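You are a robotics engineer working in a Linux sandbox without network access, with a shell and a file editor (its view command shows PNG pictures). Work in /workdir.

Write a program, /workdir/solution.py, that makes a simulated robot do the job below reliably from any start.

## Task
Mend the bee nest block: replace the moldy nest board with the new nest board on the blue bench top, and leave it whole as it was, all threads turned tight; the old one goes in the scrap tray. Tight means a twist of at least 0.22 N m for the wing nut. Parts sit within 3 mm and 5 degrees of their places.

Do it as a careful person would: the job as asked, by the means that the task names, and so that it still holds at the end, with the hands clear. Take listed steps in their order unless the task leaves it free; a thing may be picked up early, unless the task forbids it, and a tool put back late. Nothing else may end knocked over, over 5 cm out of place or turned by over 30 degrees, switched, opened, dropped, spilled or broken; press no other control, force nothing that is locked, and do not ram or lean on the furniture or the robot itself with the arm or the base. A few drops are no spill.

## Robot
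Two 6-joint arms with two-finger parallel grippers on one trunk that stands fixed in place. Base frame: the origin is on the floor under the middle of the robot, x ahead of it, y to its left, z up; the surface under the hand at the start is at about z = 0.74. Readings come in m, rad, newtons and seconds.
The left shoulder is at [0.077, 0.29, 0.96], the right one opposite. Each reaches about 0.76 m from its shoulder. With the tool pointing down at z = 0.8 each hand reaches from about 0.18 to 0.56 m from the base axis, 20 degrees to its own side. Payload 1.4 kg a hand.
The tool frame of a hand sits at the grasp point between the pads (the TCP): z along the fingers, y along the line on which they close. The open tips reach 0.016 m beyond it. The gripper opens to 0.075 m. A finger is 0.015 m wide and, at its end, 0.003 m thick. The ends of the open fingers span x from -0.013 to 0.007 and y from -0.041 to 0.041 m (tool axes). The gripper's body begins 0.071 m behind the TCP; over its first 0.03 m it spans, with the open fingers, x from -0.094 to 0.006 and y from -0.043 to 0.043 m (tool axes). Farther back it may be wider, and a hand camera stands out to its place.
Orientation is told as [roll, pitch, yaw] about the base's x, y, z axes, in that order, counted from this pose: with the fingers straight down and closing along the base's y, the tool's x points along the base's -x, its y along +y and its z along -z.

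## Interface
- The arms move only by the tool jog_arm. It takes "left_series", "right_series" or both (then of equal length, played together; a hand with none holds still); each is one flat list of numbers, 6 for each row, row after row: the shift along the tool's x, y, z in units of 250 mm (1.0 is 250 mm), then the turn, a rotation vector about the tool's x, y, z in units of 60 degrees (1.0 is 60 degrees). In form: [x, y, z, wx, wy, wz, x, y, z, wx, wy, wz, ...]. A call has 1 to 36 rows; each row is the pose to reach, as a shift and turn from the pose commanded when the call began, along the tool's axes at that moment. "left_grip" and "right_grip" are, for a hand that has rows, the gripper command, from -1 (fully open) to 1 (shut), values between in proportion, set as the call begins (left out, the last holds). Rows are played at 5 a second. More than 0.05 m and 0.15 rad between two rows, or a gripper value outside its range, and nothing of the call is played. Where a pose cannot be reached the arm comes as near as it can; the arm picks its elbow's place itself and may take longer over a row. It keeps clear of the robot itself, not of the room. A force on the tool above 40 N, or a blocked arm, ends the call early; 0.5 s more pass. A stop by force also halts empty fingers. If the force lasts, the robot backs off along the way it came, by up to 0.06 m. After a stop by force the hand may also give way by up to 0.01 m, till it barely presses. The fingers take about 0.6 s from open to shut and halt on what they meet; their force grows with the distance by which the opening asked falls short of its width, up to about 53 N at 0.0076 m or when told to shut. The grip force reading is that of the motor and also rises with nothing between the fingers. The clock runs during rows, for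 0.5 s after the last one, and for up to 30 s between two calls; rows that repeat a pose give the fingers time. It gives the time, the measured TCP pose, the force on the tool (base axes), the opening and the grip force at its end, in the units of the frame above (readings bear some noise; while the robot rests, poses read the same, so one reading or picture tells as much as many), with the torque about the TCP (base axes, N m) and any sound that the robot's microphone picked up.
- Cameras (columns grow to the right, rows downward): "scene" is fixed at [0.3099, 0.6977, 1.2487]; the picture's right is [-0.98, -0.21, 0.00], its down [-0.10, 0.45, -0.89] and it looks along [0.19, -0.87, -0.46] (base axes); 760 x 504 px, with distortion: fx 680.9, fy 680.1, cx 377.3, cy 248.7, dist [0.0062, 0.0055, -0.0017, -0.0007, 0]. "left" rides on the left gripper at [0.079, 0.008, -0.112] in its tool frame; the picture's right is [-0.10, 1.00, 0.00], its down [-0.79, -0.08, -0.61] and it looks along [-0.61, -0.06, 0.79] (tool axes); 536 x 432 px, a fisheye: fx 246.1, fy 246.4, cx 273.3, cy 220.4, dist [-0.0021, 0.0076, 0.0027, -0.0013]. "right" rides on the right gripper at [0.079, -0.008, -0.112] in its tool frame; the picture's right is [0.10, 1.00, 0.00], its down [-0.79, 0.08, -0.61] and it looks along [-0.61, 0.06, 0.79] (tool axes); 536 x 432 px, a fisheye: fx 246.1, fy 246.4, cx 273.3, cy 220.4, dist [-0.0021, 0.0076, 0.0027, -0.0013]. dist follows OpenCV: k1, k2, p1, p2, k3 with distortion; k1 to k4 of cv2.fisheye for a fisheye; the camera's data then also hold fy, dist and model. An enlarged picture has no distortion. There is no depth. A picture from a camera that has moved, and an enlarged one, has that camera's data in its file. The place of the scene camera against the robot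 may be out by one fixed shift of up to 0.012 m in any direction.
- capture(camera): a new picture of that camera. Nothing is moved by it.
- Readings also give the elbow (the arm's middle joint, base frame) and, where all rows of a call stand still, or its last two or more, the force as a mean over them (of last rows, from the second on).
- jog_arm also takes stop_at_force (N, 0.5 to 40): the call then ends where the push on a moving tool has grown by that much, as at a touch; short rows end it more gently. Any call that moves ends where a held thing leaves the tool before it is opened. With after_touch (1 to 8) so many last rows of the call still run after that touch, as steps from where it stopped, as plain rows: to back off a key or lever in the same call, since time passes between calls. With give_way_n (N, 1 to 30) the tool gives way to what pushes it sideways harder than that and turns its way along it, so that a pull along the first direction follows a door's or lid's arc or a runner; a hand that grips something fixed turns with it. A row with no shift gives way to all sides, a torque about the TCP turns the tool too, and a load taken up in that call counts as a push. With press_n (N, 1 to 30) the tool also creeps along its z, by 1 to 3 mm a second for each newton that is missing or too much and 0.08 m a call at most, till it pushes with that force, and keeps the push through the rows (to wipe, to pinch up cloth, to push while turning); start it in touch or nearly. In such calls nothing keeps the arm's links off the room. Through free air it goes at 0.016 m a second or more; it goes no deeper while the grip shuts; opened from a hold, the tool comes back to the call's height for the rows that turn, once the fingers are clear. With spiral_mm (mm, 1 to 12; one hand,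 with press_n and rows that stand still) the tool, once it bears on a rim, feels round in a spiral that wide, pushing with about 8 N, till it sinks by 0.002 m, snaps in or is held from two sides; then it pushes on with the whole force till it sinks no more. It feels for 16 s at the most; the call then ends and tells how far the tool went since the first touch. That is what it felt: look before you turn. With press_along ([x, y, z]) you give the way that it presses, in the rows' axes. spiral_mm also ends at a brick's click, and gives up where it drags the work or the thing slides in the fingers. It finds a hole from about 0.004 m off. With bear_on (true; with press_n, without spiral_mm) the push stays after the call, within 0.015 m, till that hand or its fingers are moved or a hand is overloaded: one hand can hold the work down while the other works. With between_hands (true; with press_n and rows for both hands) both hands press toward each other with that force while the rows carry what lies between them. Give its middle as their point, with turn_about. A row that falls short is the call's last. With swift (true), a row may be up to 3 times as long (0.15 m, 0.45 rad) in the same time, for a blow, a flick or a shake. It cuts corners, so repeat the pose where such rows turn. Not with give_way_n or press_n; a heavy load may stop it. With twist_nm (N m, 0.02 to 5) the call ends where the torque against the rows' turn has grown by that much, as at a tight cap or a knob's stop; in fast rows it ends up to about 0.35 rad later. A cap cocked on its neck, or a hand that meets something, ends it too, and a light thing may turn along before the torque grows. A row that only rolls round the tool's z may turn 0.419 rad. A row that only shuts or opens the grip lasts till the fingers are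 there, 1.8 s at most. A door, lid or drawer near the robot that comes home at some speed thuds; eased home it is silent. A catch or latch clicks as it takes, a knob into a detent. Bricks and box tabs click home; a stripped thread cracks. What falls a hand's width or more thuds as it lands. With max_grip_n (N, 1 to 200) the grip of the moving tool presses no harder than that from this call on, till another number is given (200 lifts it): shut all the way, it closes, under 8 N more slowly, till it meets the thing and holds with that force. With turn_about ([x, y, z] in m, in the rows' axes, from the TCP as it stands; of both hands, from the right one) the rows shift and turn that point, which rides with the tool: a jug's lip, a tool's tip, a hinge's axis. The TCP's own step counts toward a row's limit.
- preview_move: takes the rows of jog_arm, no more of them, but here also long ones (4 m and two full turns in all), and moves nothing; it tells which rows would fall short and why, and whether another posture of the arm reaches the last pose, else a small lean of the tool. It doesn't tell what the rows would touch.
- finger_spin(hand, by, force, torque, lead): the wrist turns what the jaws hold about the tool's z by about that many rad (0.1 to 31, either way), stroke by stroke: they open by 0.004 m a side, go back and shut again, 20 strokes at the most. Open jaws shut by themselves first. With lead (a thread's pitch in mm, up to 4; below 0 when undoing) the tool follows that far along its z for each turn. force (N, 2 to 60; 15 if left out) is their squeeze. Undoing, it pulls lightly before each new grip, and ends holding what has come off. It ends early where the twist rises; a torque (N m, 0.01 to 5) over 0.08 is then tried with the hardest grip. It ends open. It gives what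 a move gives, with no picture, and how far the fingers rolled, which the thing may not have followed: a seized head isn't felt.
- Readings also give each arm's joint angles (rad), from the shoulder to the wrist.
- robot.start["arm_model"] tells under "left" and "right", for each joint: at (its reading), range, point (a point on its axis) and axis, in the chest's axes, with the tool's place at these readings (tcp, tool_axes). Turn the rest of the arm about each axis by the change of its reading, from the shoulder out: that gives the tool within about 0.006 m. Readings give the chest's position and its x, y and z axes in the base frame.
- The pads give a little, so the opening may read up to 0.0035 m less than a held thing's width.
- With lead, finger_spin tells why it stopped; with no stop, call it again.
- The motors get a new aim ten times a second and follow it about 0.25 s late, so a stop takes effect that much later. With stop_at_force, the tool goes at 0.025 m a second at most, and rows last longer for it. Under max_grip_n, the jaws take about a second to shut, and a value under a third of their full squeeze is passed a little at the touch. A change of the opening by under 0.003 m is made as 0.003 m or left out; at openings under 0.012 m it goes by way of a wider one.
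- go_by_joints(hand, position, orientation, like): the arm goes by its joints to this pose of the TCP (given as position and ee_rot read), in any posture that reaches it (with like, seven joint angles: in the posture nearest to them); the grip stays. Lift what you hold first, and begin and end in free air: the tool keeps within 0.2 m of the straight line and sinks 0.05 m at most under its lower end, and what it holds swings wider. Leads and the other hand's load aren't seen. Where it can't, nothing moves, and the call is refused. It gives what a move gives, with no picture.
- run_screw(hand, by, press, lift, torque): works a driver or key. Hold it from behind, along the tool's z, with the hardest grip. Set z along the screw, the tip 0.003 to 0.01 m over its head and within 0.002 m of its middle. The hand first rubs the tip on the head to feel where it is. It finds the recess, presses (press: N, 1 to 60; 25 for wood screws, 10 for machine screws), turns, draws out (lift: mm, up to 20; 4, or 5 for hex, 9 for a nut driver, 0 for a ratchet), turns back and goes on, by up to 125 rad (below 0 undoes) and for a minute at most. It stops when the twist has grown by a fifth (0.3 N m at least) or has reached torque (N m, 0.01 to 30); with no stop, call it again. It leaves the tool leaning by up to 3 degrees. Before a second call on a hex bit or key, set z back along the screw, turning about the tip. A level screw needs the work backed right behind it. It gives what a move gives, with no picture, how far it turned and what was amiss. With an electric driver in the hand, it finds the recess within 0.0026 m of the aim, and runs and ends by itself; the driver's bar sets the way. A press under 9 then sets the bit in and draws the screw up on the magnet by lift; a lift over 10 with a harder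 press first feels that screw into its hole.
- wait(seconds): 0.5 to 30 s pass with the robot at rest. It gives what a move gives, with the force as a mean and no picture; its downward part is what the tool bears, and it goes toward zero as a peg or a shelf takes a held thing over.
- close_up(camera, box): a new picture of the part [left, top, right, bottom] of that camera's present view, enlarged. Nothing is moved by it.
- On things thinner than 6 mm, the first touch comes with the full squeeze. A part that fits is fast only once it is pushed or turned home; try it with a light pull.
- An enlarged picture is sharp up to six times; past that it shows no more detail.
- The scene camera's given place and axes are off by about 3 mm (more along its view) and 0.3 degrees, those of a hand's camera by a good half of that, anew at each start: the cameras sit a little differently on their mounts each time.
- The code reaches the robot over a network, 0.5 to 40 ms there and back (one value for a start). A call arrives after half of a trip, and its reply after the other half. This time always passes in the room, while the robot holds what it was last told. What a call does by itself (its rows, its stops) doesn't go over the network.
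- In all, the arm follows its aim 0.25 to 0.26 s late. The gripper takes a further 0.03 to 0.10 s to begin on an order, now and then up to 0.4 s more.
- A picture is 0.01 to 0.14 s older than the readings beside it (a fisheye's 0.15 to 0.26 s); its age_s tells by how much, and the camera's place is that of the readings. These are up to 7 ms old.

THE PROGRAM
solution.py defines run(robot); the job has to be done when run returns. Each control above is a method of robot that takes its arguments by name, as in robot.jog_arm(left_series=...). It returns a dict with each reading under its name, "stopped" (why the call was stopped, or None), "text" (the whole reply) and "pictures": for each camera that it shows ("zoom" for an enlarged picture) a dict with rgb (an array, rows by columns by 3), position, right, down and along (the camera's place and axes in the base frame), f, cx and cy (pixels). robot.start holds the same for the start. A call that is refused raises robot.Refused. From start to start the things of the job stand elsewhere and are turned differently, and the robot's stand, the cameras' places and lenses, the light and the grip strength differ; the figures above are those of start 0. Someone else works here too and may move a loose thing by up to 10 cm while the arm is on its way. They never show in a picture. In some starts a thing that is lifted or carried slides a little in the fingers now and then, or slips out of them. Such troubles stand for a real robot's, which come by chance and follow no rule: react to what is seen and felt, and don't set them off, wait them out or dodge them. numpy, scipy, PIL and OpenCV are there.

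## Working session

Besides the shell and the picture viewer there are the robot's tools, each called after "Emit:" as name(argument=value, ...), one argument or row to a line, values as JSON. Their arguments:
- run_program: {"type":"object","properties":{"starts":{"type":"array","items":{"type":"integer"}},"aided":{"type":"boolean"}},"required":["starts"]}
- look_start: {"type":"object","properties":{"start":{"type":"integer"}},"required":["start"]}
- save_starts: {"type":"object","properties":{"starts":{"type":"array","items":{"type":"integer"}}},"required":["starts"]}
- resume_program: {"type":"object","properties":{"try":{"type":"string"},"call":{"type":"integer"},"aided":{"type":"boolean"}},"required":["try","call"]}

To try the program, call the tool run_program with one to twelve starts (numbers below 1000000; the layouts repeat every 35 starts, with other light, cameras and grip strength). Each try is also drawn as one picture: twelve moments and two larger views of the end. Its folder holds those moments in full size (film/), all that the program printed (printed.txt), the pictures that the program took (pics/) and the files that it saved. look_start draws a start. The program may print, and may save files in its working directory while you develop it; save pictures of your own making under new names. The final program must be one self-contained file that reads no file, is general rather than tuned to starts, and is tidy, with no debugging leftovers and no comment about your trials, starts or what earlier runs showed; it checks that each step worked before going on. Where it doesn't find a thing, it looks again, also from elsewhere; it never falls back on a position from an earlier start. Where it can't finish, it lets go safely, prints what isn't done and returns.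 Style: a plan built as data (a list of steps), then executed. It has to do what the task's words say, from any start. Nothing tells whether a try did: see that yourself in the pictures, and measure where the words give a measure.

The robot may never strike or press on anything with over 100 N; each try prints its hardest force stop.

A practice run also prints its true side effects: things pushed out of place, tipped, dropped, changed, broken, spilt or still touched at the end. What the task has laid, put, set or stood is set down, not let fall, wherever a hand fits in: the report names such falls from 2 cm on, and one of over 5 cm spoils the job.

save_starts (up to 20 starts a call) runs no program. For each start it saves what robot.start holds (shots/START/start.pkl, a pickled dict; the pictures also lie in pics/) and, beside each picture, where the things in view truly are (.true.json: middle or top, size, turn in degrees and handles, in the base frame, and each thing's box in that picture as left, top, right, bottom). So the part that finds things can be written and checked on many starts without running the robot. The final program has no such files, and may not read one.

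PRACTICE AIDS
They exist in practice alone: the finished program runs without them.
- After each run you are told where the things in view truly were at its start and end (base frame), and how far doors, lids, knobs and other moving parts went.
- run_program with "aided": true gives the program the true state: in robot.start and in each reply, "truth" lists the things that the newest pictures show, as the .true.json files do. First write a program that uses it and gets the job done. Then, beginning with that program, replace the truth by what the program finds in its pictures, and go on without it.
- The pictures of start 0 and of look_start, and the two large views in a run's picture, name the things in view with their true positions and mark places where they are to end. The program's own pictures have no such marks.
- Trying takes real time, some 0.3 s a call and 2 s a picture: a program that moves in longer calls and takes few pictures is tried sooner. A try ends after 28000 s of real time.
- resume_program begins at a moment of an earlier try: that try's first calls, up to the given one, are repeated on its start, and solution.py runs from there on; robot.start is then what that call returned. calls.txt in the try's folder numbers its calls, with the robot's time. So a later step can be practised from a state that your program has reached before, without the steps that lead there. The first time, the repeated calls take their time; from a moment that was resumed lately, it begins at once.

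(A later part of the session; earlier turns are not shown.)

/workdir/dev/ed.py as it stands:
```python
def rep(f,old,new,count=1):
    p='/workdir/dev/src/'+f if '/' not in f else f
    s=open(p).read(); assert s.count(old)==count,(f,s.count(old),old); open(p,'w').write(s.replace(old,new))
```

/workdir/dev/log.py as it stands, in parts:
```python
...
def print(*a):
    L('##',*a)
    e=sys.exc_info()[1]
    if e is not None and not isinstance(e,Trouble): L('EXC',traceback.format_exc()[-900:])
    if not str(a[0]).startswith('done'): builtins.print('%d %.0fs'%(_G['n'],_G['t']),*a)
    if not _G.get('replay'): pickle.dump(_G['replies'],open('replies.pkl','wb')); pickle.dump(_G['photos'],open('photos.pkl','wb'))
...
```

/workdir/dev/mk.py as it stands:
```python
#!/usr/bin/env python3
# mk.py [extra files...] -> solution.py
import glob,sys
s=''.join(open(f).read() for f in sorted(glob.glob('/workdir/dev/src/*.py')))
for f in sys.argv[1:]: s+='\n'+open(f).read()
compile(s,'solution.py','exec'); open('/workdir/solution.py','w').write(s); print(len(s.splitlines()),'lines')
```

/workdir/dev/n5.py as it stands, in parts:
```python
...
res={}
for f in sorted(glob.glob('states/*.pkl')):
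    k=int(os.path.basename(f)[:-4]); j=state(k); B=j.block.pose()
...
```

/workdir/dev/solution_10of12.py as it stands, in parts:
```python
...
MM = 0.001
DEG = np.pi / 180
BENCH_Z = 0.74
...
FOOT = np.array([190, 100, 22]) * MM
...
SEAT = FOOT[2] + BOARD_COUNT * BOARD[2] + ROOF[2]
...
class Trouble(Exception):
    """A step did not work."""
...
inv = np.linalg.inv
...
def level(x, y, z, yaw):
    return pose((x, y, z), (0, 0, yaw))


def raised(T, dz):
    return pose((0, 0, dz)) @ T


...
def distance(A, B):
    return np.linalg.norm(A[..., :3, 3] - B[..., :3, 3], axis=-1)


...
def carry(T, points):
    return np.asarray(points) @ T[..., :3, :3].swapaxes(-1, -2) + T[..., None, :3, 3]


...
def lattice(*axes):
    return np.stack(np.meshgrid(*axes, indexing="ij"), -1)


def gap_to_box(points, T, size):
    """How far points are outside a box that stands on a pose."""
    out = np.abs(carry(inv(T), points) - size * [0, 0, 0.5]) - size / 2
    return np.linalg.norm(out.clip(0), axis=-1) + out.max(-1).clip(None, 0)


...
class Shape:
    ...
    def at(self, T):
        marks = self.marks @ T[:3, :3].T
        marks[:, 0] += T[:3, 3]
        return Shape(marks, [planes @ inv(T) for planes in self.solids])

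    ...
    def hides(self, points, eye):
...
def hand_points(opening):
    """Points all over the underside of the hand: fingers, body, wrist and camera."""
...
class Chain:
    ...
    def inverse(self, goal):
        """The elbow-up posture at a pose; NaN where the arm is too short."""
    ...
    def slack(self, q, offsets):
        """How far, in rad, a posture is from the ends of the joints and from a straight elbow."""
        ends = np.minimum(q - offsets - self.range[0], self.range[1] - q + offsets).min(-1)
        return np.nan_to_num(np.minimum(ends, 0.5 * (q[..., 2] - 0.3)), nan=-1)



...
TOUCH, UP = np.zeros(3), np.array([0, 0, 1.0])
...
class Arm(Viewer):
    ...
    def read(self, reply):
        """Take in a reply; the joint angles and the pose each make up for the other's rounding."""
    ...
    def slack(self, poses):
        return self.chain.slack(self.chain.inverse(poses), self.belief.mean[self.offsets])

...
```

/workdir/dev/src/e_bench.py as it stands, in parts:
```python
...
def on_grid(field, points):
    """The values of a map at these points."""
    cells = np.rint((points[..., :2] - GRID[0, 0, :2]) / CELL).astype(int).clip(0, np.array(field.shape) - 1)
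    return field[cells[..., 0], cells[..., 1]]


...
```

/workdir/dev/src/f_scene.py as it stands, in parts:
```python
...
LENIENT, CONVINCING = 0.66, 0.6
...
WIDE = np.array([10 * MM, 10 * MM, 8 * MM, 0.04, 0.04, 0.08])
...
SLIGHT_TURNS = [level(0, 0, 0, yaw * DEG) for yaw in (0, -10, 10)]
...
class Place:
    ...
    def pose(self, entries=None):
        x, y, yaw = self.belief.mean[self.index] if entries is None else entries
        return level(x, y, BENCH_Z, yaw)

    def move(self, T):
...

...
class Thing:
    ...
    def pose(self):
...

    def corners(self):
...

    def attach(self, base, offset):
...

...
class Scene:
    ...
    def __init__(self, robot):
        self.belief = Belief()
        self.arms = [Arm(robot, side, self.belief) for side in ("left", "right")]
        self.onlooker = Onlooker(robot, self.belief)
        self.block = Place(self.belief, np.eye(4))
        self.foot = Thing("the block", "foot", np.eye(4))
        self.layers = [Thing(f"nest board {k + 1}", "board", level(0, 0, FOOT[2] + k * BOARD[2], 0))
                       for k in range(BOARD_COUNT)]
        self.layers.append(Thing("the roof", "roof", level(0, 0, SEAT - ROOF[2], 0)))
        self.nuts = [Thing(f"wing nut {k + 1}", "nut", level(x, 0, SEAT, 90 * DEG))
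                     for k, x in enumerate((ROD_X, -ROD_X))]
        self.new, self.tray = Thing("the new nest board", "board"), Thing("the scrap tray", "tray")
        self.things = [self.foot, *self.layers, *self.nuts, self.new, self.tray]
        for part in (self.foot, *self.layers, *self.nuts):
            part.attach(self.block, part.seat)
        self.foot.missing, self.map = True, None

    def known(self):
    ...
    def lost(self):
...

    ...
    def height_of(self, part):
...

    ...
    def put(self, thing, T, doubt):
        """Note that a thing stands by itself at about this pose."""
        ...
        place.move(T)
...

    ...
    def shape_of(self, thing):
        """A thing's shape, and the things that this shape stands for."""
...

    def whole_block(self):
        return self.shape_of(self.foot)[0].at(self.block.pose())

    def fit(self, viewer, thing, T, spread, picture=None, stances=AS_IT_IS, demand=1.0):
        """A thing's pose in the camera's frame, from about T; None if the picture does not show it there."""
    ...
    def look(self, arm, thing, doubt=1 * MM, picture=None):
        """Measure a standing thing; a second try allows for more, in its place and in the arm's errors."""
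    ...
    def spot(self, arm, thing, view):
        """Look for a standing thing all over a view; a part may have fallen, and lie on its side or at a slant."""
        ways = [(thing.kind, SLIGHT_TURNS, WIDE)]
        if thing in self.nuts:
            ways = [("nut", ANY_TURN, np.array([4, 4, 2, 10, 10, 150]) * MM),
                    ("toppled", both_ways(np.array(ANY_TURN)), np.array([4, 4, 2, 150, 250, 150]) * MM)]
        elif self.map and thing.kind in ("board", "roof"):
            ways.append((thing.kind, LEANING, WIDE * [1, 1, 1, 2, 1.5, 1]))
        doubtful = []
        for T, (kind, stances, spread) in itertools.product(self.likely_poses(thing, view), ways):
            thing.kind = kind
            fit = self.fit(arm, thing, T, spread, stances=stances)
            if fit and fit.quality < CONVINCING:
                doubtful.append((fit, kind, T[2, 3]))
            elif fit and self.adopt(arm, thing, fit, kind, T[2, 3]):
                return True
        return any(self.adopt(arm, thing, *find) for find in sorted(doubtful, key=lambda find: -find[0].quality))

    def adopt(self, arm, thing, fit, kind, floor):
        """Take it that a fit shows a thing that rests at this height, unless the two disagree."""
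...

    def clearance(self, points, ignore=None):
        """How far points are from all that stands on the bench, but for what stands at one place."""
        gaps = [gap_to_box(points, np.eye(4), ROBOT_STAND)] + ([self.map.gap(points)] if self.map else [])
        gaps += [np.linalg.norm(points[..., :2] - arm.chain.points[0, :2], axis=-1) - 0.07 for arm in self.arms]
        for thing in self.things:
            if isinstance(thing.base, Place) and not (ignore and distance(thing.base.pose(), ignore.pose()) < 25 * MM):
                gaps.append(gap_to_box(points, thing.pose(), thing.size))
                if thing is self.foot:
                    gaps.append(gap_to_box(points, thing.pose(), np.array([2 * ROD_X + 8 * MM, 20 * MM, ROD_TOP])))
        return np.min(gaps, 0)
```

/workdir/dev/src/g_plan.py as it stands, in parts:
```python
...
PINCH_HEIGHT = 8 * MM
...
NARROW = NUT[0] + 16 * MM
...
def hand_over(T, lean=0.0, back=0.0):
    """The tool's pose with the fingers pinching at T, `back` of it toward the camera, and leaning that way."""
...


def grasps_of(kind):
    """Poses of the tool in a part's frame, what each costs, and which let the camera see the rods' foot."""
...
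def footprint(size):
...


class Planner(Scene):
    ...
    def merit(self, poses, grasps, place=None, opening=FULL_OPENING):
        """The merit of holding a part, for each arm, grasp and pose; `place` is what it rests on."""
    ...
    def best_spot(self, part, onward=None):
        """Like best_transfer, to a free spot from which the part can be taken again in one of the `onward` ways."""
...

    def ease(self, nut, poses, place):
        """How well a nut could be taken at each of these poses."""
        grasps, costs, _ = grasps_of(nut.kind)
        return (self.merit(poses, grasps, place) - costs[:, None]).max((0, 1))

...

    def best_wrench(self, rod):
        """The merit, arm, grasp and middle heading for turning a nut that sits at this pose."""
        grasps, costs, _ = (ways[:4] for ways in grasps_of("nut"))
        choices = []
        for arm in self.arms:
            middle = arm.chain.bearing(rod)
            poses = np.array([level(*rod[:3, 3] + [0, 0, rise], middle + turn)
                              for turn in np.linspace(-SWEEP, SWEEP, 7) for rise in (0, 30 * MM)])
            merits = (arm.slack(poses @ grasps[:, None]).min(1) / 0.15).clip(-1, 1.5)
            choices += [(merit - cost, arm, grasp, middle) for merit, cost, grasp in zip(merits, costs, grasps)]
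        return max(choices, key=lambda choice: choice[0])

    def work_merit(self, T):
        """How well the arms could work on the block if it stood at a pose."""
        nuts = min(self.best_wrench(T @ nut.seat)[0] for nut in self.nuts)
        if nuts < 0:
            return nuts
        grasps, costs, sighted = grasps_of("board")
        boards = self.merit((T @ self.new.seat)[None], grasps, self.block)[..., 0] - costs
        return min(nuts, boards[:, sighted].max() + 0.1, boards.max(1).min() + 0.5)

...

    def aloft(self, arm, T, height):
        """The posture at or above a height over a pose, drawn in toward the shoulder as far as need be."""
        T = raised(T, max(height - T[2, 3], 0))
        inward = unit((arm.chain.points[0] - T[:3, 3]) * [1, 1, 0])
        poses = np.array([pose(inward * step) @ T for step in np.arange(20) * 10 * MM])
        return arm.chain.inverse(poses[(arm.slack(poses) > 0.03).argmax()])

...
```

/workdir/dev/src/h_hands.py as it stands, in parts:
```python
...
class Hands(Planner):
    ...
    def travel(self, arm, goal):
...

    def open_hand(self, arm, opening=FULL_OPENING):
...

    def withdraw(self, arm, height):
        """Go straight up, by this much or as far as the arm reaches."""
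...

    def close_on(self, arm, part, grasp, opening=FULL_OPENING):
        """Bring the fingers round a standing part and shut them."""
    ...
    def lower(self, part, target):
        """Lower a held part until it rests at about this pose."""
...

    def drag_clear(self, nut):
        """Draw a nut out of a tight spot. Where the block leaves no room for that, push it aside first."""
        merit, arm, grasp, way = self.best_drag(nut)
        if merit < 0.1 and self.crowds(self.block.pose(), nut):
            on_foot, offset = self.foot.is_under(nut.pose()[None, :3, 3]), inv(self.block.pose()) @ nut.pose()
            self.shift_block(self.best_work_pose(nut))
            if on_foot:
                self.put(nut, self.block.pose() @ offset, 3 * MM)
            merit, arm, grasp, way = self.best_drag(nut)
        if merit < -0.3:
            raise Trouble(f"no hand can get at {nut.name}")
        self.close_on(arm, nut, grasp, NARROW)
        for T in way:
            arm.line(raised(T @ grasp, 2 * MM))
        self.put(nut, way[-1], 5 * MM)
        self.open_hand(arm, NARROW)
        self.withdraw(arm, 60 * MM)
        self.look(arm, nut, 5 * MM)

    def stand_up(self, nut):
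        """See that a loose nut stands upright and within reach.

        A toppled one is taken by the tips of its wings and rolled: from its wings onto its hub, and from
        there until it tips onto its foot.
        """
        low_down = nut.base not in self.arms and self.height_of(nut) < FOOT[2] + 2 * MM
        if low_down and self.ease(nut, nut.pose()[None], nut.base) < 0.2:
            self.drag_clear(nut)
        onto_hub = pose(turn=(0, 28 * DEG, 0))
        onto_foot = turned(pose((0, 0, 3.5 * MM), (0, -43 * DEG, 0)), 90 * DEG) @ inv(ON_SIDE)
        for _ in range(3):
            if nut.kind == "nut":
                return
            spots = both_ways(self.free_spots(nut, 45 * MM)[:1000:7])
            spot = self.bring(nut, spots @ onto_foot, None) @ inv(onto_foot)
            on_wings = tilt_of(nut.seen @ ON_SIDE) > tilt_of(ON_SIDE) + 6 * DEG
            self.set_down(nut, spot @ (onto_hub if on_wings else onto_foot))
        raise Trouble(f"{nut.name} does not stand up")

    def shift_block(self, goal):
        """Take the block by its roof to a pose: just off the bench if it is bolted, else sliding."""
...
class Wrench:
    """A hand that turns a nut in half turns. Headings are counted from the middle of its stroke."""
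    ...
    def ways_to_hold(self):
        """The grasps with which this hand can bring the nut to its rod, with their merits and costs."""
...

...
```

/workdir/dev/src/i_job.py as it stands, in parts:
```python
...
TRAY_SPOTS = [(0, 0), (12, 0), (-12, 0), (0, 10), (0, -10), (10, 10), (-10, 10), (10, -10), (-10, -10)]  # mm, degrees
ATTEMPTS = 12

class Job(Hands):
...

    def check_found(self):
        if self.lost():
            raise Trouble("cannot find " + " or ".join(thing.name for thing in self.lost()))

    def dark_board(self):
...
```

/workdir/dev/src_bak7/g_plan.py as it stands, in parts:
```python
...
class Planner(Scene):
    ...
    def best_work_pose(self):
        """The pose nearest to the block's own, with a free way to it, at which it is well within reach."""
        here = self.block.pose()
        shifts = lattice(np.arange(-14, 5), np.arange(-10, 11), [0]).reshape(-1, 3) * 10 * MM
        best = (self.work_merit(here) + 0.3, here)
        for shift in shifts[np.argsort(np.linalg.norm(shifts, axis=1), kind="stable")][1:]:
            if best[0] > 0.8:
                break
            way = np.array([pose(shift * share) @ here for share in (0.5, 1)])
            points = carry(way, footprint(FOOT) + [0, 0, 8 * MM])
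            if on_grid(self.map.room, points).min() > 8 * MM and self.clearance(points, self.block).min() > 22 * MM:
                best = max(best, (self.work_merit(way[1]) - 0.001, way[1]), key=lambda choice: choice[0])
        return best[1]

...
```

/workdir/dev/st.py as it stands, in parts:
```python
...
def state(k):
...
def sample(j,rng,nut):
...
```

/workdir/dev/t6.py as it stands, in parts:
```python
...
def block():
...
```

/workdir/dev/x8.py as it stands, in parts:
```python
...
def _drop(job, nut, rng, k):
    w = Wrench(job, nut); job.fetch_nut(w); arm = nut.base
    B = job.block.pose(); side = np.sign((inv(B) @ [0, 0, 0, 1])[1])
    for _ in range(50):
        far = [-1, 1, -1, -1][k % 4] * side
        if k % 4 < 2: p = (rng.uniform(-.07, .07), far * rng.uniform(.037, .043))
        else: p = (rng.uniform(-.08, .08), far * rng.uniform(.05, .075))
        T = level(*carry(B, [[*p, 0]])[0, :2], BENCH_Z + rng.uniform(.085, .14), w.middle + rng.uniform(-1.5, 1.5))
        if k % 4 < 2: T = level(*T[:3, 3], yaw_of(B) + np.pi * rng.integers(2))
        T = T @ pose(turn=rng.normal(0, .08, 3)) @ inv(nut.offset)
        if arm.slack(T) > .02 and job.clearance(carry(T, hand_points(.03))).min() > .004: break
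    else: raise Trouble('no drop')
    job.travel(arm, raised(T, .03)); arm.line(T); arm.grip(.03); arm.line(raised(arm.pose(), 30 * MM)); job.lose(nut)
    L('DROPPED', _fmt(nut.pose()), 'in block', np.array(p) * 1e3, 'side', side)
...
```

View /workdir/dev/m.png

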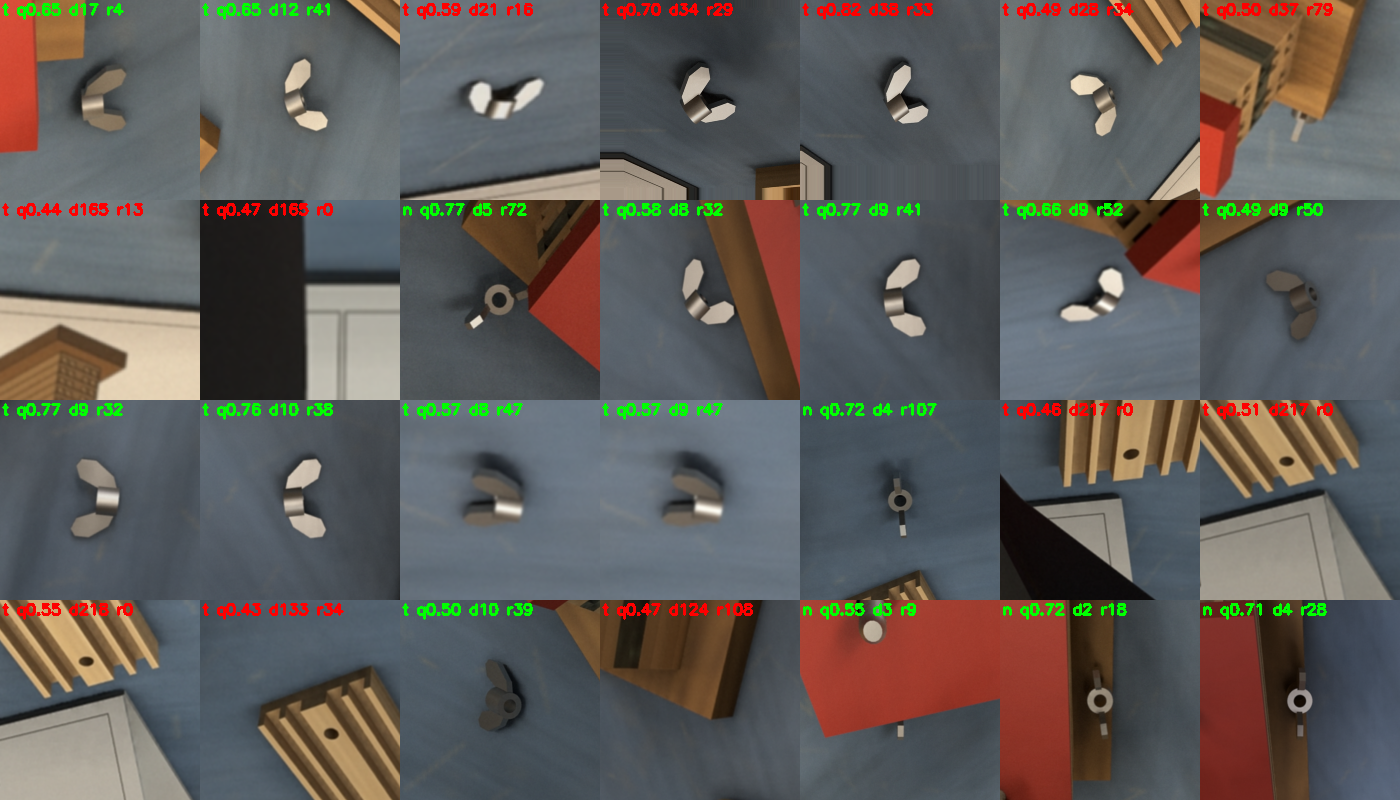

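```bash
cd /workdir/dev && sed -n '672,680p' /workdir/runs/033_start15/log.txt | cut -c1-160; python3 - <<'E'
import pickle,numpy as np
np.set_printoptions(precision=2,suppress=True,linewidth=200)
R=pickle.load(open('/workdir/runs/033_start15/replies.pkl','rb'))
for k in range(504,515):
    n,a,r=R[k]
    if n=='jog_arm': print(k,[(x,len(v)//6) for x,v in a.items() if 'series' in x],np.array(r['left_position']),np.array(r['left_joint angles']),np.array(r['left_force']),r['stopped'],[l for l in r['text'].split('\n') if 'row' in l][:2])
print(R[0][2]['arm_model']['left']['range'])
E
cat > n7.py <<'E'
from st import *
def best(j,nut,leans,rolls,vis):
    here=nut.pose()
    ways=[(y,l,r) for l in leans for r in rolls for y in range(0,360,15)]
    G=np.array([hand_over(level(0,0,PINCH_HEIGHT,y*DEG)@pose(turn=(r*DEG,0,0)),l*DEG) for y,l,r in ways])
    m=j.merit(here[None],G,nut.base,NARROW)[...,0].max(0)
    if vis: m-=9*j.whole_block().hides((here@G@j.arms[0].told_mount)[:,:3,3],here[:3,3]+PINCH_HEIGHT*UP)
    return '%.2f%s'%(m.max(),ways[m.argmax()])
L=(9,-15,22,-28,32,40)
for k,p in ((18,(18.8,-46,22)),(18,(-50,-40,22)),(9,(-45.7,-43.6,22)),(9,(45,-40,22)),(17,(-62,-63,0)),(17,(20,-63,0)),(15,(85,-30,22)),(22,(0,-40,22)),(22,(60,-40,22)),(3,(0,-40,22)),(3,(0,-62,0)),(10,(0,-40,22)),(25,(0,-40,22))):
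    j=state(k); nut=j.nuts[0]; nut.kind='toppled'; B=j.block.pose(); j.put(nut,B@level(*np.array(p)*MM,0),0)
    print(k,p,'vis',best(j,nut,L,[0],1),'blind',best(j,nut,L,[0],0),'blind+',best(j,nut,(0,-5,-10,-15,-20,-28,9,22),[0],0),'roll vis',best(j,nut,(0,-15,15),[0,-20,20,-32,32],1),'roll',best(j,nut,(0,-15,15),[0,-20,20,-32,32],0))
E
python3 n7.py
```

```text
 504  724.9  drag wing nut 1 -0.29 left grasp (2.2 -2.2 19.6 | 135.0 t165.0) (429.5 145.1 762.0 | 115.4 t0.0) -> (498.8 105.1 740.0 | 115.4 t0.0)
 505  727.4     grip 50 -> 49.9 F 0.0 moved [-0.3 -0.4 -0.   0.2 -0.1 -1. ]
 507  731.8 ## trying to fetch: something holds the left arm back
 509  734.1     grip 75 -> 75.0 F 0.0 moved [  3.3  -0.8   1.3  -9.2 -13.5   3.8]
 510  736.5     line l go [ 0.   0.  51.2] err [-0.1  0.  -2.1  0.1  0.5  0. ]
 511  737.4 ## found (82.8 -32.8 22.0 | 52.7 t0.0) toppled TRUE d[ 72.5 -95.1 -22.5] yaw 56 tilt 90
 511  737.4  drag wing nut 1 0.19 left grasp (4.0 -4.0 18.6 | 135.0 t152.0) (429.5 145.1 762.0 | 115.4 t0.0) -> (429.5 225.1 740.0 | 115.4 t0.0)
 512  739.6     grip 50 -> 49.9 F 0.0 moved [ 0.2 -0.2  0.  -1.4 -0.7 -0. ]
 514  743.5 ## trying to fetch: something holds the left arm back
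505 [('left_series', 4)] [0.35 0.07 0.91] [0.62 0.34 0.   1.72 1.03 1.74 1.65] [-0.1  0.4  1. ] None []
506 [('left_series', 14)] [0.43 0.13 0.86] [0.2  0.61 0.   1.58 0.93 1.26 1.38] [ 3.1  6.  18.8] None []
507 [('left_series', 2)] [0.43 0.13 0.87] [0.2  0.6  0.   1.58 0.93 1.25 1.38] [-0.4  1.3  3. ] None []
508 [('left_series', 2)] [0.44 0.13 0.87] [0.2  0.6  0.   1.58 0.93 1.25 1.38] [0.9 1.2 1.6] None []
509 [('left_series', 4)] [0.44 0.13 0.87] [0.2  0.6  0.   1.58 0.92 1.25 1.39] [0.9 0.  0.1] None []
510 [('left_series', 9)] [0.44 0.13 0.92] [0.2  0.54 0.   1.47 1.09 1.25 1.39] [ 0.4  0.9 -0.7] None []
511 [('right_series', 2)] [0.44 0.13 0.92] [0.2  0.54 0.   1.47 1.09 1.25 1.39] [-1.   0.1 -1.6] None []
512 [('left_series', 4)] [0.44 0.13 0.92] [0.2  0.54 0.   1.47 1.09 1.24 1.39] [ 1.1 -0.1 -0.3] None []
513 [('left_series', 11)] [0.44 0.13 0.86] [0.12 0.73 0.   1.53 0.98 1.01 1.28] [ 5.   7.2 14.9] None []
514 [('left_series', 2)] [0.44 0.13 0.86] [0.11 0.72 0.   1.53 0.99 1.   1.28] [-4.3  0.4  1.2] None []
[[-2.58309, 3.01942], [-1.53589, 2.05949], [0.0, 0.0], [0.03491, 3.05433], [-1.53589, 1.53589], [0.03491, 3.10669], [-2.05949, 2.05949]]
18 (18.8, -46, 22) vis -1.00(0, 9, 0) blind -0.85(270, 9, 0) blind+ -0.85(270, 9, 0) roll vis -1.00(0, 0, 0) roll -0.52(270, 0, 32)
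18 (-50, -40, 22) vis -0.69(225, -28, 0) blind -0.69(225, -28, 0) blind+ -0.69(225, -28, 0) roll vis -0.82(300, 0, 32) roll 0.03(270, -15, 32)
9 (-45.7, -43.6, 22) vis -0.02(240, -28, 0) blind -0.02(240, -28, 0) blind+ -0.02(240, -28, 0) roll vis 0.05(285, -15, 32) roll 0.07(270, -15, 20)
9 (45, -40, 22) vis -1.00(0, 9, 0) blind -0.99(255, 9, 0) blind+ -0.99(255, 9, 0) roll vis -1.00(0, 0, 0) roll -0.53(270, 0, 32)
17 (-62, -63, 0) vis -0.15(210, -15, 0) blind -0.15(210, -15, 0) blind+ 0.03(210, -20, 0) roll vis 0.09(285, 0, 20) roll 0.09(285, 0, 20)
17 (20, -63, 0) vis -1.00(0, 9, 0) blind -0.75(270, 22, 0) blind+ -0.75(270, 22, 0) roll vis -1.00(0, 0, 0) roll -0.72(270, 15, 0)
15 (85, -30, 22) vis -0.61(15, -15, 0) blind 0.13(0, -28, 0) blind+ 0.14(0, -20, 0) roll vis 0.02(330, -15, -32) roll 0.08(330, -15, -20)
22 (0, -40, 22) vis -0.04(255, -28, 0) blind 0.14(270, -15, 0) blind+ 0.17(270, -20, 0) roll vis -0.37(300, -15, 32) roll 0.14(270, -15, 0)
22 (60, -40, 22) vis -0.74(240, -28, 0) blind -0.55(255, -15, 0) blind+ -0.27(270, -5, 0) roll vis -0.91(315, 0, 32) roll 0.06(270, -15, 20)
3 (0, -40, 22) vis -0.88(225, -28, 0) blind -0.88(225, -28, 0) blind+ -0.53(270, 0, 0) roll vis -1.00(0, 0, 0) roll -0.53(270, 0, 20)
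3 (0, -62, 0) vis -1.00(0, 9, 0) blind -0.82(270, 22, 0) blind+ -0.82(270, 22, 0) roll vis -0.11(315, 15, 32) roll -0.11(315, 15, 32)
10 (0, -40, 22) vis -0.04(255, -28, 0) blind 0.14(270, -15, 0) blind+ 0.17(270, -20, 0) roll vis -0.37(300, -15, 32) roll 0.14(270, -15, 0)
25 (0, -40, 22) vis -0.74(240, -28, 0) blind -0.55(255, -15, 0) blind+ -0.27(270, -5, 0) roll vis -0.82(315, 0, 32) roll -0.05(270, -15, 20)
```

```bash
cd /workdir/dev && awk '$1>=140 && $1<=352' /workdir/runs/033_start15/log.txt | grep -v "line \|grip\|dip\|fit wing nut 1.* FAILED" | grep "learn\|##\|travel\|drag\|fit the block\|DROP" | cut -c1-135 | sed -n 1,75p
```

```text
 143  256.4    learn (380.0 140.1 740.0 | 40.2 t0.0) TRUE d[  0.  -10.1  -0.5] yaw -2 tilt 0 
 143  256.4 ## done: take off wing nut 1
 144  260.8   travel l (380.5 138.1 800.4 | -139.9 t169.9) err [ 2.1 -0.6  0.6 -0.5 -1.6 -3.1]
 145  260.8    learn (380.4 140.0 740.0 | 40.4 t0.0) TRUE d[ -0.4 -10.   -0.5] yaw -2 tilt 0 
 147  262.7    learn (380.4 140.0 740.0 | 40.4 t0.0) TRUE d[ -0.4 -10.   -0.5] yaw -2 tilt 0 
 149  264.8    learn (380.2 140.0 740.0 | 40.4 t0.0) TRUE d[ -0.2 -10.   -0.5] yaw -2 tilt 0 
 153  269.9 ## trying to drop: the left arm cannot reach there
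 157  279.7   travel l (520.1 34.7 882.5 | 152.1 t160.7) err [-1.2 -0.   1.7  0.1  0.6  0.2]
 160  285.3 DROPPED (525.6 31.1 740.0 | -29.1 t0.0) in block [ 62.  -58.3] side 1.0
 160  285.3 ## done: drop
 160  285.3 ## trying to fetch: missing
 166  290.5    fit the block l q 0.69 d [ 0.2 -3.7  1.1 -9.4  0.7  2.8] sd [0.2 0.1 0.2 1.  1.9 0.7] 
 166  290.5    learn (444.3 3.6 740.0 | 61.6 t0.0) TRUE d[ -8.3 -12.6  -0.5] yaw -3 tilt 0 
 168  290.5    learn (560.4 59.8 740.0 | -113.3 t0.0) TRUE d[ -4.4 -16.8  -0.5] yaw -1 tilt 90 
 168  290.5 ## found (104.7 -75.2 0.0 | -174.9 t0.0) toppled TRUE d[ -4.4 -16.8  -0.5] yaw -1 tilt 90
 168  290.5  drag wing nut 1 0.04 left grasp (-2.7 -1.6 19.6 | 30.0 t165.0) (560.4 59.8 740.0 | -113.3 t0.0) -> (537.9 98.8 740.0 | -11
 169  298.2   travel l (445.7 6.3 904.9 | 61.4 t163.9) err [-0.2 -0.2  0.4 -3.8 -3.8 -1.9]
 170  298.2    fit the block l q 0.73 d [-0.3  2.  -0.3  3.4  2.2 -0.9] sd [0.1 0.1 0.2 1.2 0.7 0.9] 
 170  298.2    learn (443.7 4.2 740.0 | 61.5 t0.0) TRUE d[ -7.7 -13.2  -0.5] yaw -2 tilt 0 
 172  300.3    fit the block l q 0.72 d [-0.1  0.1 -0.1  0.8  1.   1.2] sd [0.1 0.1 0.2 1.2 0.7 0.9] 
 172  300.3    learn (443.8 4.2 740.0 | 61.5 t0.0) TRUE d[ -7.8 -13.2  -0.5] yaw -3 tilt 0 
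 174  302.4    fit the block l q 0.72 d [-0.   0.4 -0.3  2.4  0.3 -2.3] sd [0.1 0.1 0.2 1.2 0.7 0.9] 
 174  302.4    learn (443.9 4.1 740.0 | 61.4 t0.0) TRUE d[ -7.9 -13.1  -0.5] yaw -2 tilt 0 
 183  317.1    fit the block l q 0.73 d [ 0.8  0.7 -0.1  0.7  2.1 -2.3] sd [0.1 0.1 0.2 1.2 0.7 0.9] 
 183  317.1    learn (405.4 -0.1 740.0 | 61.5 t0.0) TRUE d[-6.4 -8.9 -0.5] yaw -2 tilt 0 
 183  317.1 ## shift (444.3 3.6 740.0 | 61.6 t0.0) goal (394.3 3.6 740.0 | 61.6 t0.0) got (405.4 -0.1 740.0 | 61.5 t0.0) TRUE d[-6.4 -8
 183  317.1  drag wing nut 1 1.00 left grasp (-3.2 -3.2 19.1 | -135.0 t158.0) (560.7 60.1 740.0 | -113.3 t0.0) -> (538.2 99.1 740.0 | -
 185  322.8   travel l (557.2 63.5 801.7 | 111.6 t157.8) err [-1.8 -0.8  2.6 -2.2 -3.3 -0. ]
 186  322.8    learn (560.4 59.8 740.0 | -112.9 t0.0) TRUE d[ -4.4 -16.8  -0.5] yaw -1 tilt 90 
 188  324.7    learn (560.0 59.7 740.0 | -113.0 t0.0) TRUE d[ -4.  -16.7  -0.5] yaw -1 tilt 90 
 190  326.8    learn (559.7 59.8 740.0 | -113.0 t0.0) TRUE d[ -3.7 -16.8  -0.5] yaw -1 tilt 90 
 201  342.5 ## trying to fetch: wing nut 1 is not where it was
 207  349.3    fit the block l q 0.76 d [ 3.3  0.4 -1.  -2.  -1.2  6.7] sd [0.3 0.1 0.3 1.4 2.1 1.2] 
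 207  349.3    learn (405.0 1.2 740.0 | 61.9 t0.0) TRUE d[ -6.  -10.2  -0.5] yaw -2 tilt 0 
 209  349.3    learn (538.3 92.0 740.0 | -139.9 t0.0) TRUE d[ -3.3 -12.   -0.5] yaw -5 tilt 90 
 209  349.3 ## found (142.8 -74.8 0.0 | 158.2 t0.0) toppled TRUE d[ -3.3 -12.   -0.5] yaw -5 tilt 90
 209  349.3  drag wing nut 1 1.04 left grasp (-0.0 -4.5 19.1 | -90.0 t158.0) (538.3 92.0 740.0 | -139.9 t0.0) -> (577.2 69.5 740.0 | -1
 211  357.6   travel l (535.4 95.4 799.6 | 129.6 t158.1) err [ 0.1 -0.   0.5  2.4 -0.2 -7.4]
 212  357.6    learn (538.8 92.7 740.0 | -140.9 t0.0) TRUE d[ -3.8 -12.7  -0.5] yaw -4 tilt 90 
 214  359.5    learn (538.9 92.8 740.0 | -141.0 t0.0) TRUE d[ -3.9 -12.8  -0.5] yaw -4 tilt 90 
 216  361.5    learn (538.6 92.8 740.0 | -141.3 t0.0) TRUE d[ -3.6 -12.8  -0.5] yaw -4 tilt 90 
 222  371.0    learn (579.6 70.5 740.0 | -150.7 t0.0) TRUE d[ -3.6 -14.5  -0.5] yaw -3 tilt 90 
 222  371.0 ## trying to fetch: there is no free spot within reach for wing nut 1
 226  376.8 ## found (143.4 -121.4 0.0 | 147.4 t0.0) toppled TRUE d[ -3.6 -14.5  -0.5] yaw -3 tilt 90
 226  376.8  drag wing nut 1 1.09 right grasp (6.7 3.9 17.2 | 30.0 t140.0) (579.6 70.5 740.0 | -150.7 t0.0) -> (602.1 31.5 740.0 | -150
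 229  389.9   travel r (575.8 64.7 798.3 | -120.6 t140.0) err [0.1 0.9 1.1 2.  2.8 3.7]
 230  389.9    learn (583.0 74.7 740.0 | -150.6 t0.0) TRUE d[ -7.  -18.7  -0.5] yaw -3 tilt 90 
 232  391.7    learn (583.6 75.6 740.0 | -150.6 t0.0) TRUE d[ -7.6 -19.6  -0.5] yaw -3 tilt 90 
 234  393.8    learn (584.5 77.0 740.0 | -152.1 t0.0) TRUE d[ -8.5 -21.   -0.5] yaw -2 tilt 90 
 242  405.0 ## trying to fetch: wing nut 1 is not where it was
 248  410.5    fit the block r q 0.88 d [   3.1    1.2   -4.2   24.8   21.8 -179.6] sd [0.2 0.2 0.2 2.2 2.4 4.2] 
 248  410.5    learn (412.8 8.7 740.0 | 62.2 t0.0) TRUE d[-13.8 -17.7  -0.5] yaw -2 tilt 0 
 259  424.2   travel r (288.6 -174.3 988.9 | -179.9 t165.0) err [ -7.9  -4.3 -12.6 -14.6  35.2  -1.8]
 261  424.2    fit the block r q 0.17 d [ -1.6   6.7  -2.2 -20.4 -45.4 -12. ] sd [1.4 0.4 1.4 3.5 4.9 1.7] FAILED
 262  424.2    fit the block r q 0.26 d [ -9.5  -4.6  13.5  24.6 -47.5 133.1] sd [0.8 0.3 0.7 2.5 4.4 2.6] FAILED
 263  424.2    fit the block r q 0.14 d [  -9.3   12.2    7.6   22.   -11.2 -129.5] sd [1.  0.2 0.8 3.8 7.1 2.4] FAILED
 264  424.2    fit the block r q 0.15 d [ -2.1   5.1  14.1  27.5  14.  -46.8] sd [0.5 0.1 0.5 2.4 6.3 1.8] FAILED
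 275  434.3   travel r (266.5 -339.7 1001.2 | 159.8 t162.7) err [-0.2 -0.9 -0.3 -0.9 -4.9 -2.8]
 277  434.3    fit the block r q 0.84 d [-11.    2.6  -5.3  -1.3  13.7  -2.9] sd [0.5 0.1 0.4 1.  2.  0.8] 
 277  434.3    learn (411.0 6.5 740.0 | 61.9 t0.0)  
 290  434.3    learn (593.7 42.1 740.0 | -73.8 t0.0) TRUE d[ -9.7 -19.1  -0.5] yaw 62 tilt 117 
 290  434.3 ## found (117.5 -144.4 0.0 | -135.7 t0.0) toppled TRUE d[ -9.7 -19.1  -0.5] yaw 62 tilt 117
 290  434.3  drag wing nut 1 1.09 right grasp (3.9 -6.7 17.2 | -60.0 t140.0) (593.7 42.1 740.0 | -73.8 t0.0) -> (633.7 -27.2 740.0 | -7
 292  449.7   travel r (585.6 35.5 797.8 | -133.9 t140.4) err [-2.8 -1.   0.7 -3.   6.7  0.1]
 294  449.7    learn (605.9 57.1 740.0 | -73.3 t0.0) TRUE d[-21.9 -34.1  -0.5] yaw 61 tilt 117 
 297  451.9 ## trying to fetch: wing nut 1 is not where it was
 303  457.7    fit the block r q 0.81 d [ 13.9  -2.5   6.6   1.5 -27.6 173. ] sd [0.3 0.5 0.3 5.4 5.7 6.6] 
 303  457.7    learn (416.5 10.9 740.0 | 62.3 t0.0) TRUE d[-17.5 -19.9  -0.5] yaw -2 tilt 0 
 305  457.7    learn (603.9 50.5 740.0 | -9.3 t0.0) TRUE d[-19.9 -27.5  -0.5] yaw -3 tilt 117 
 305  457.7 ## found (122.3 -147.4 0.0 | -71.5 t0.0) toppled TRUE d[-19.9 -27.5  -0.5] yaw -3 tilt 117
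 305  457.7  drag wing nut 1 1.09 right grasp (-3.9 -6.7 17.2 | -120.0 t140.0) (603.9 50.5 740.0 | -9.3 t0.0) -> (603.9 -29.5 740.0 | -
 307  465.2   travel r (605.2 47.8 816.5 | -128.5 t137.3) err [  6.3   3.2  19.3  25.3 -44.6  -2.4]
 309  465.2 ## trying to fetch: wing nut 1 is not where it was
 315  471.3    fit the block r q 0.86 d [ -5.1   2.   -1.1   5.7   5.2 173.9] sd [0.2 0.2 0.2 2.1 2.3 3.7] 
 315  471.3    learn (414.0 8.8 740.0 | 62.2 t0.0) TRUE d[-15.  -17.8  -0.5] yaw -2 tilt 0 
```

```bash
cd /workdir/dev && python3 - <<'E'
from ed import rep
s=open('src/g_plan.py').read()
a=s.index('    def ease'); b=s.index('    def best_wrench')
s=s[:a]+'''    def is_hemmed_in(self, nut):
        grasps, costs, _ = grasps_of(nut.kind)
        return (self.merit(nut.pose()[None], grasps, nut.base)[..., 0] - costs).max() < 0.2

    def best_pinch(self, nut):
        """The merit, arm and grasp for taking a nut from any side, with a clear view and a clear way down."""
        grasps = np.array([hand_over(level(0, 0, PINCH_HEIGHT, yaw * DEG), lean * DEG)
                           for lean in (9, -15, 22, -28, 32, 40) for yaw in range(0, 360, 15)])
        tools, block = nut.pose() @ grasps, self.shape_of(self.foot)[0].at(self.block.pose())
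        hidden = block.hides((tools @ self.arms[0].told_mount)[:, :3, 3], nut.corners().mean(0))
        by_roof = carry(raised(tools, SEAT - self.height_of(nut) - 10 * MM), hand_points(NARROW))
        merit = self.merit(nut.pose()[None], grasps, nut.base, NARROW)[..., 0] + 0.15 * grasps[:, 2, 2] ** 2
        merit -= 9 * (hidden | (self.clearance(by_roof, nut.base).min(1) < 4 * MM))
        a, g = np.unravel_index(merit.argmax(), merit.shape)
        return merit[a, g], self.arms[a], grasps[g]

'''+s[b:]
a=s.index('    def work_merit'); b=s.index('    def aloft')
s=s[:a]+'''    def work_merit(self, T, stray=None):
        """How well the arms could work on the block if it stood at a pose, and get at a stray nut beside it."""
        nuts = min(self.best_wrench(T @ nut.seat)[0] for nut in self.nuts)
        if stray:
            nuts = min(nuts, gap_to_box(stray.pose()[None, :3, 3], T, FOOT)[0] / 0.09)
        if nuts < 0:
            return nuts
        grasps, costs, sighted = grasps_of("board")
        boards = self.merit((T @ self.new.seat)[None], grasps, self.block)[..., 0] - costs
        return min(nuts, boards[:, sighted].max() + 0.1, boards.max(1).min() + 0.5)

    def best_work_pose(self, stray=None):
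        """The pose nearest to the block's own, with a free way to it, at which there is ample reach and room."""
        here = self.block.pose()
        shifts = lattice(np.arange(-14, 5), np.arange(-10, 11), [0]).reshape(-1, 3) * 10 * MM
        best = (self.work_merit(here, stray) + 0.3, here)
        for shift in shifts[np.argsort(np.linalg.norm(shifts, axis=1), kind="stable")][1:]:
            if best[0] > 0.8:
                break
            way = np.array([pose(shift * share) @ here for share in (0.5, 1)])
            points = carry(way, footprint(FOOT) + [0, 0, 8 * MM])
            if (on_grid(self.map.room, points).min() > 8 * MM
                    and self.clearance(points, self.block, stray).min() > 22 * MM):
                best = max(best, (self.work_merit(way[1], stray) - 0.001, way[1]), key=lambda choice: choice[0])
        return best[1]

'''+s[b:]
open('src/g_plan.py','w').write(s)
rep('f_scene.py','''    def whole_block(self):
        return self.shape_of(self.foot)[0].at(self.block.pose())

''','')
rep('f_scene.py','''    def clearance(self, points, ignore=None):
        """How far points are from all that stands on the bench, but for what stands at one place."""''','''    def clearance(self, points, ignore=None, stray=None):
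        """How far points are from all that stands on the bench, but for what stands at one place and a stray nut."""''')
rep('f_scene.py','''        for thing in self.things:
            if isinstance(thing.base, Place) and not (ignore and distance(thing.base.pose(), ignore.pose()) < 25 * MM):
''','''        for thing in (thing for thing in self.things if isinstance(thing.base, Place) and thing is not stray):
            if not (ignore and distance(thing.base.pose(), ignore.pose()) < 25 * MM):
''')
rep('f_scene.py','''        self.foot.missing, self.map = True, None
''','''        self.foot.missing, self.map, self.vain_searches = True, None, 0
''')
rep('f_scene.py','''        """Look for a standing thing all over a view; a part may have fallen, and lie on its side or at a slant."""
        ways = [(thing.kind, SLIGHT_TURNS, WIDE)]
        if thing in self.nuts:
''','''        """Look for a standing thing all over a view; a part may have fallen, and lie on its side or at a slant.

        Much looks a little like a nut, so a doubtful one counts only after whole searches have shown no better.
        """
        ways, least = [(thing.kind, SLIGHT_TURNS, WIDE)], 0
        if thing in self.nuts:
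            least = CONVINCING - 0.05 * self.vain_searches
''')
rep('f_scene.py','''            if fit and fit.quality < CONVINCING:
                doubtful.append((fit, kind, T[2, 3]))
            elif fit and self.adopt(arm, thing, fit, kind, T[2, 3]):
                return True
''','''            if fit and least < fit.quality < CONVINCING:
                doubtful.append((fit, kind, T[2, 3]))
            elif fit and fit.quality >= CONVINCING and self.adopt(arm, thing, fit, kind, T[2, 3]):
                return True
''')
rep('i_job.py','''    def check_found(self):
        if self.lost():
''','''    def check_found(self):
        self.vain_searches = self.vain_searches + 1 if self.lost() else 0
        if self.lost():
''')
rep('i_job.py','ATTEMPTS = 12','ATTEMPTS = 16')
s=open('src/h_hands.py').read()
a=s.index('    def drag_clear'); b=s.index('    def stand_up')
s=s[:a]+'''    def rescue(self, nut):
        """Move a nut from a tight spot to open ground. Where the block leaves no room for that, push it aside."""
        if self.best_pinch(nut)[0] < 0.1:
            self.shift_block(self.best_work_pose(nut))
        merit, arm, grasp = self.best_pinch(nut)
        if merit < -0.2:
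            nut.missing = True
            raise Trouble(f"no hand can get at {nut.name}")
        self.close_on(arm, nut, grasp, NARROW)
        nut.attach(arm, inv(grasp))
        self.withdraw(arm, 25 * MM)
        if arm.opening < 1.5 * MM:
            raise Trouble(f"the fingers missed {nut.name}")
        grasps, costs, _ = grasps_of(nut.kind)
        spot = self.best_spot(nut, (grasps, np.ones((2, len(grasps))), costs))[3]
        self.travel(arm, raised(spot, 25 * MM) @ grasp)
        self.lower(nut, spot)
        self.put(nut, spot, 5 * MM)
        self.open_hand(arm, NARROW)
        self.withdraw(arm, 60 * MM)
        self.look(arm, nut, 5 * MM)

'''+s[b:]
open('src/h_hands.py','w').write(s)
rep('h_hands.py','''        if low_down and self.ease(nut, nut.pose()[None], nut.base) < 0.2:
            self.drag_clear(nut)
''','''        if low_down and self.is_hemmed_in(nut):
            self.rescue(nut)
''')
E
grep -n "ease\|whole_block\|crowds\|drag" src/*.py; awk 'length>120' src/*.py
sed -i "s/^_wrap(Planner,'best_drag'.*/_wrap(Planner,'best_pinch',lambda s,r,x,n:L(' pinch',n.name,'%.2f'%r[0],r[1].side,'grasp',_fmt(r[2]),_fmt(n.pose())))/" log.py
cat > n4.py <<'E'
from st import *
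import collections
rng=np.random.default_rng(1); C=collections.Counter(); t=time.time()
for f in sorted(glob.glob('states/*.pkl'))[int(sys.argv[1])::2]:
    k=int(os.path.basename(f)[:-4]); j=state(k); nut=j.nuts[1]; nut.kind='toppled'; out=[]; B=j.block.pose()
    j.put(j.nuts[0],j.best_spot(j.nuts[0],Wrench(j,j.nuts[0]).ways_to_hold())[3],0)
    j.put(nut,level(2,2,BENCH_Z,0),0)
    for n in range(14):
        j.block.move(B); j.put(nut,level(2,2,BENCH_Z,0),0)
        T,where,p=sample(j,rng,nut)
        if n==0 and k==22: T,where=level(.484,-.136,BENCH_Z,0),'bench'
        j.put(nut,T,0); r='direct'
        if j.height_of(nut)<.024 and j.is_hemmed_in(nut):
            m,arm,g=j.best_pinch(nut); r='pinch'
            if m<.1:
                G=j.best_work_pose(nut); j.block.move(G)
                if where=='ledge': j.put(nut,G@inv(B)@T,0)
                m,arm,g=j.best_pinch(nut); r='slide' if distance(G,B)>.001 else 'noslide'
            if m<-.2: r='FAIL'
            else:
                r+='-'*int(m<.1); here=nut.pose(); arm.motors=arm.chain.inverse(raised(here@g,.025))-j.belief.mean[arm.offsets]; nut.attach(arm,inv(g)); G,c,_=grasps_of(nut.kind)
                try:
                    v,_,_,spot=j.best_spot(nut,(G,np.ones((2,len(G))),c)); j.put(nut,spot,0)
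                    if j.is_hemmed_in(nut): r+=' still hemmed'
                except Trouble: r='NOSPOT'
        C[where,r]+=1
        if r[0].isupper(): out.append((where,r,*np.round((inv(B)@T)[:2,3]*1e3).astype(int).tolist()))
    print(k,out,flush=True)
print(sorted(C.items()),time.time()-t)
E
export OMP_NUM_THREADS=1; (python3 n4.py 0 > o0.txt 2>&1 &); python3 n4.py 1; sleep 45; cat o0.txt
```

```text
src/d_arm.py:65:def eased(rows):
src/d_arm.py:218:        shares = eased(strides(np.array([start, goal]))[0] / pace)
src/d_arm.py:224:        marks = eased(gone[-1] / pace) * gone[-1]
src/h_hands.py:311:        turns = eased(abs(heading - first) / pace) * (heading - first)
10 []
15 []
17 [('ledge', 'FAIL', -43, -41)]
20 []
22 []
25 [('ledge', 'FAIL', 44, -47)]
3 []
34 []
5 [('bench', 'FAIL', 35, -100)]
8 []
[(('bench', 'FAIL'), 1), (('bench', 'direct'), 23), (('bench', 'noslide-'), 2), (('bench', 'pinch'), 64), (('bench', 'slide'), 4), (('ledge', 'FAIL'), 2), (('ledge', 'pinch'), 9), (('ledge', 'slide'), 3), (('roof', 'direct'), 32)] 140.58685898780823
1 []
12 []
16 [('ledge', 'FAIL', -43, -41)]
18 [('ledge', 'FAIL', 6, 48)]
21 []
24 []
29 [('ledge', 'FAIL', 44, -47)]
33 []
4 []
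7 []
9 [('ledge', 'FAIL', -5, -43), ('ledge', 'FAIL', 77, -40), ('ledge', 'FAIL', 80, -43)]
[(('bench', 'direct'), 26), (('bench', 'pinch'), 71), (('bench', 'slide'), 4), (('board', 'direct'), 1), (('ledge', 'FAIL'), 6), (('ledge', 'pinch'), 9), (('ledge', 'slide'), 3), (('roof', 'direct'), 34)] 145.92268562316895
```

```bash
cd /workdir/dev && python3 - <<'E'
from ed import rep
rep('f_scene.py','''    def clearance(self, points, ignore=None, stray=None):
        """How far points are from all that stands on the bench, but for what stands at one place and a stray nut."""''','''    def clearance(self, points, ignore=None):
        """How far points are from all that stands on the bench, but for what stands at one place."""''')
rep('f_scene.py','''        for thing in (thing for thing in self.things if isinstance(thing.base, Place) and thing is not stray):
            if not (ignore and distance(thing.base.pose(), ignore.pose()) < 25 * MM):
''','''        for thing in self.things:
            if isinstance(thing.base, Place) and not (ignore and distance(thing.base.pose(), ignore.pose()) < 25 * MM):
''')
rep('g_plan.py','''            if (on_grid(self.map.room, points).min() > 8 * MM
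                    and self.clearance(points, self.block, stray).min() > 22 * MM):
''','''            if on_grid(self.map.room, points).min() > 8 * MM and self.clearance(points, self.block).min() > 22 * MM:
''')
rep('/workdir/dev/log.py',"    if not str(a[0]).startswith('done'): builtins.print(","    if str(a[0]).startswith(('not done','end','CRASH','The nest')): builtins.print(")
rep('/workdir/dev/x8.py','''        if k % 4 < 2: p = (rng.uniform(-.07, .07), far * rng.uniform(.037, .043))
        else: p = (rng.uniform(-.08, .08), far * rng.uniform(.05, .075))
''','''        if k % 4 == 1: p = (rng.uniform(-.07, .07), far * rng.uniform(.037, .043))
        elif k % 4 == 0: p = (rng.uniform(-.11, .11), rng.uniform(-.07, .07))
        else: p = (rng.uniform(-.08, .08), far * rng.uniform(.06, .09))
''')
rep('/workdir/dev/x8.py','if k % 4 < 2: T = level','if k % 4 == 1: T = level')
rep('/workdir/dev/x8.py','rng.uniform(.085, .14)','rng.uniform(.11, .15)')
rep('/workdir/dev/x8.py','if arm.slack(T) > .02 and','if arm.slack(raised(T, .03)) > .02 and arm.slack(T) > .02 and')
E
python3 mk.py log.py x8.py
```

```text
2242 lines
```

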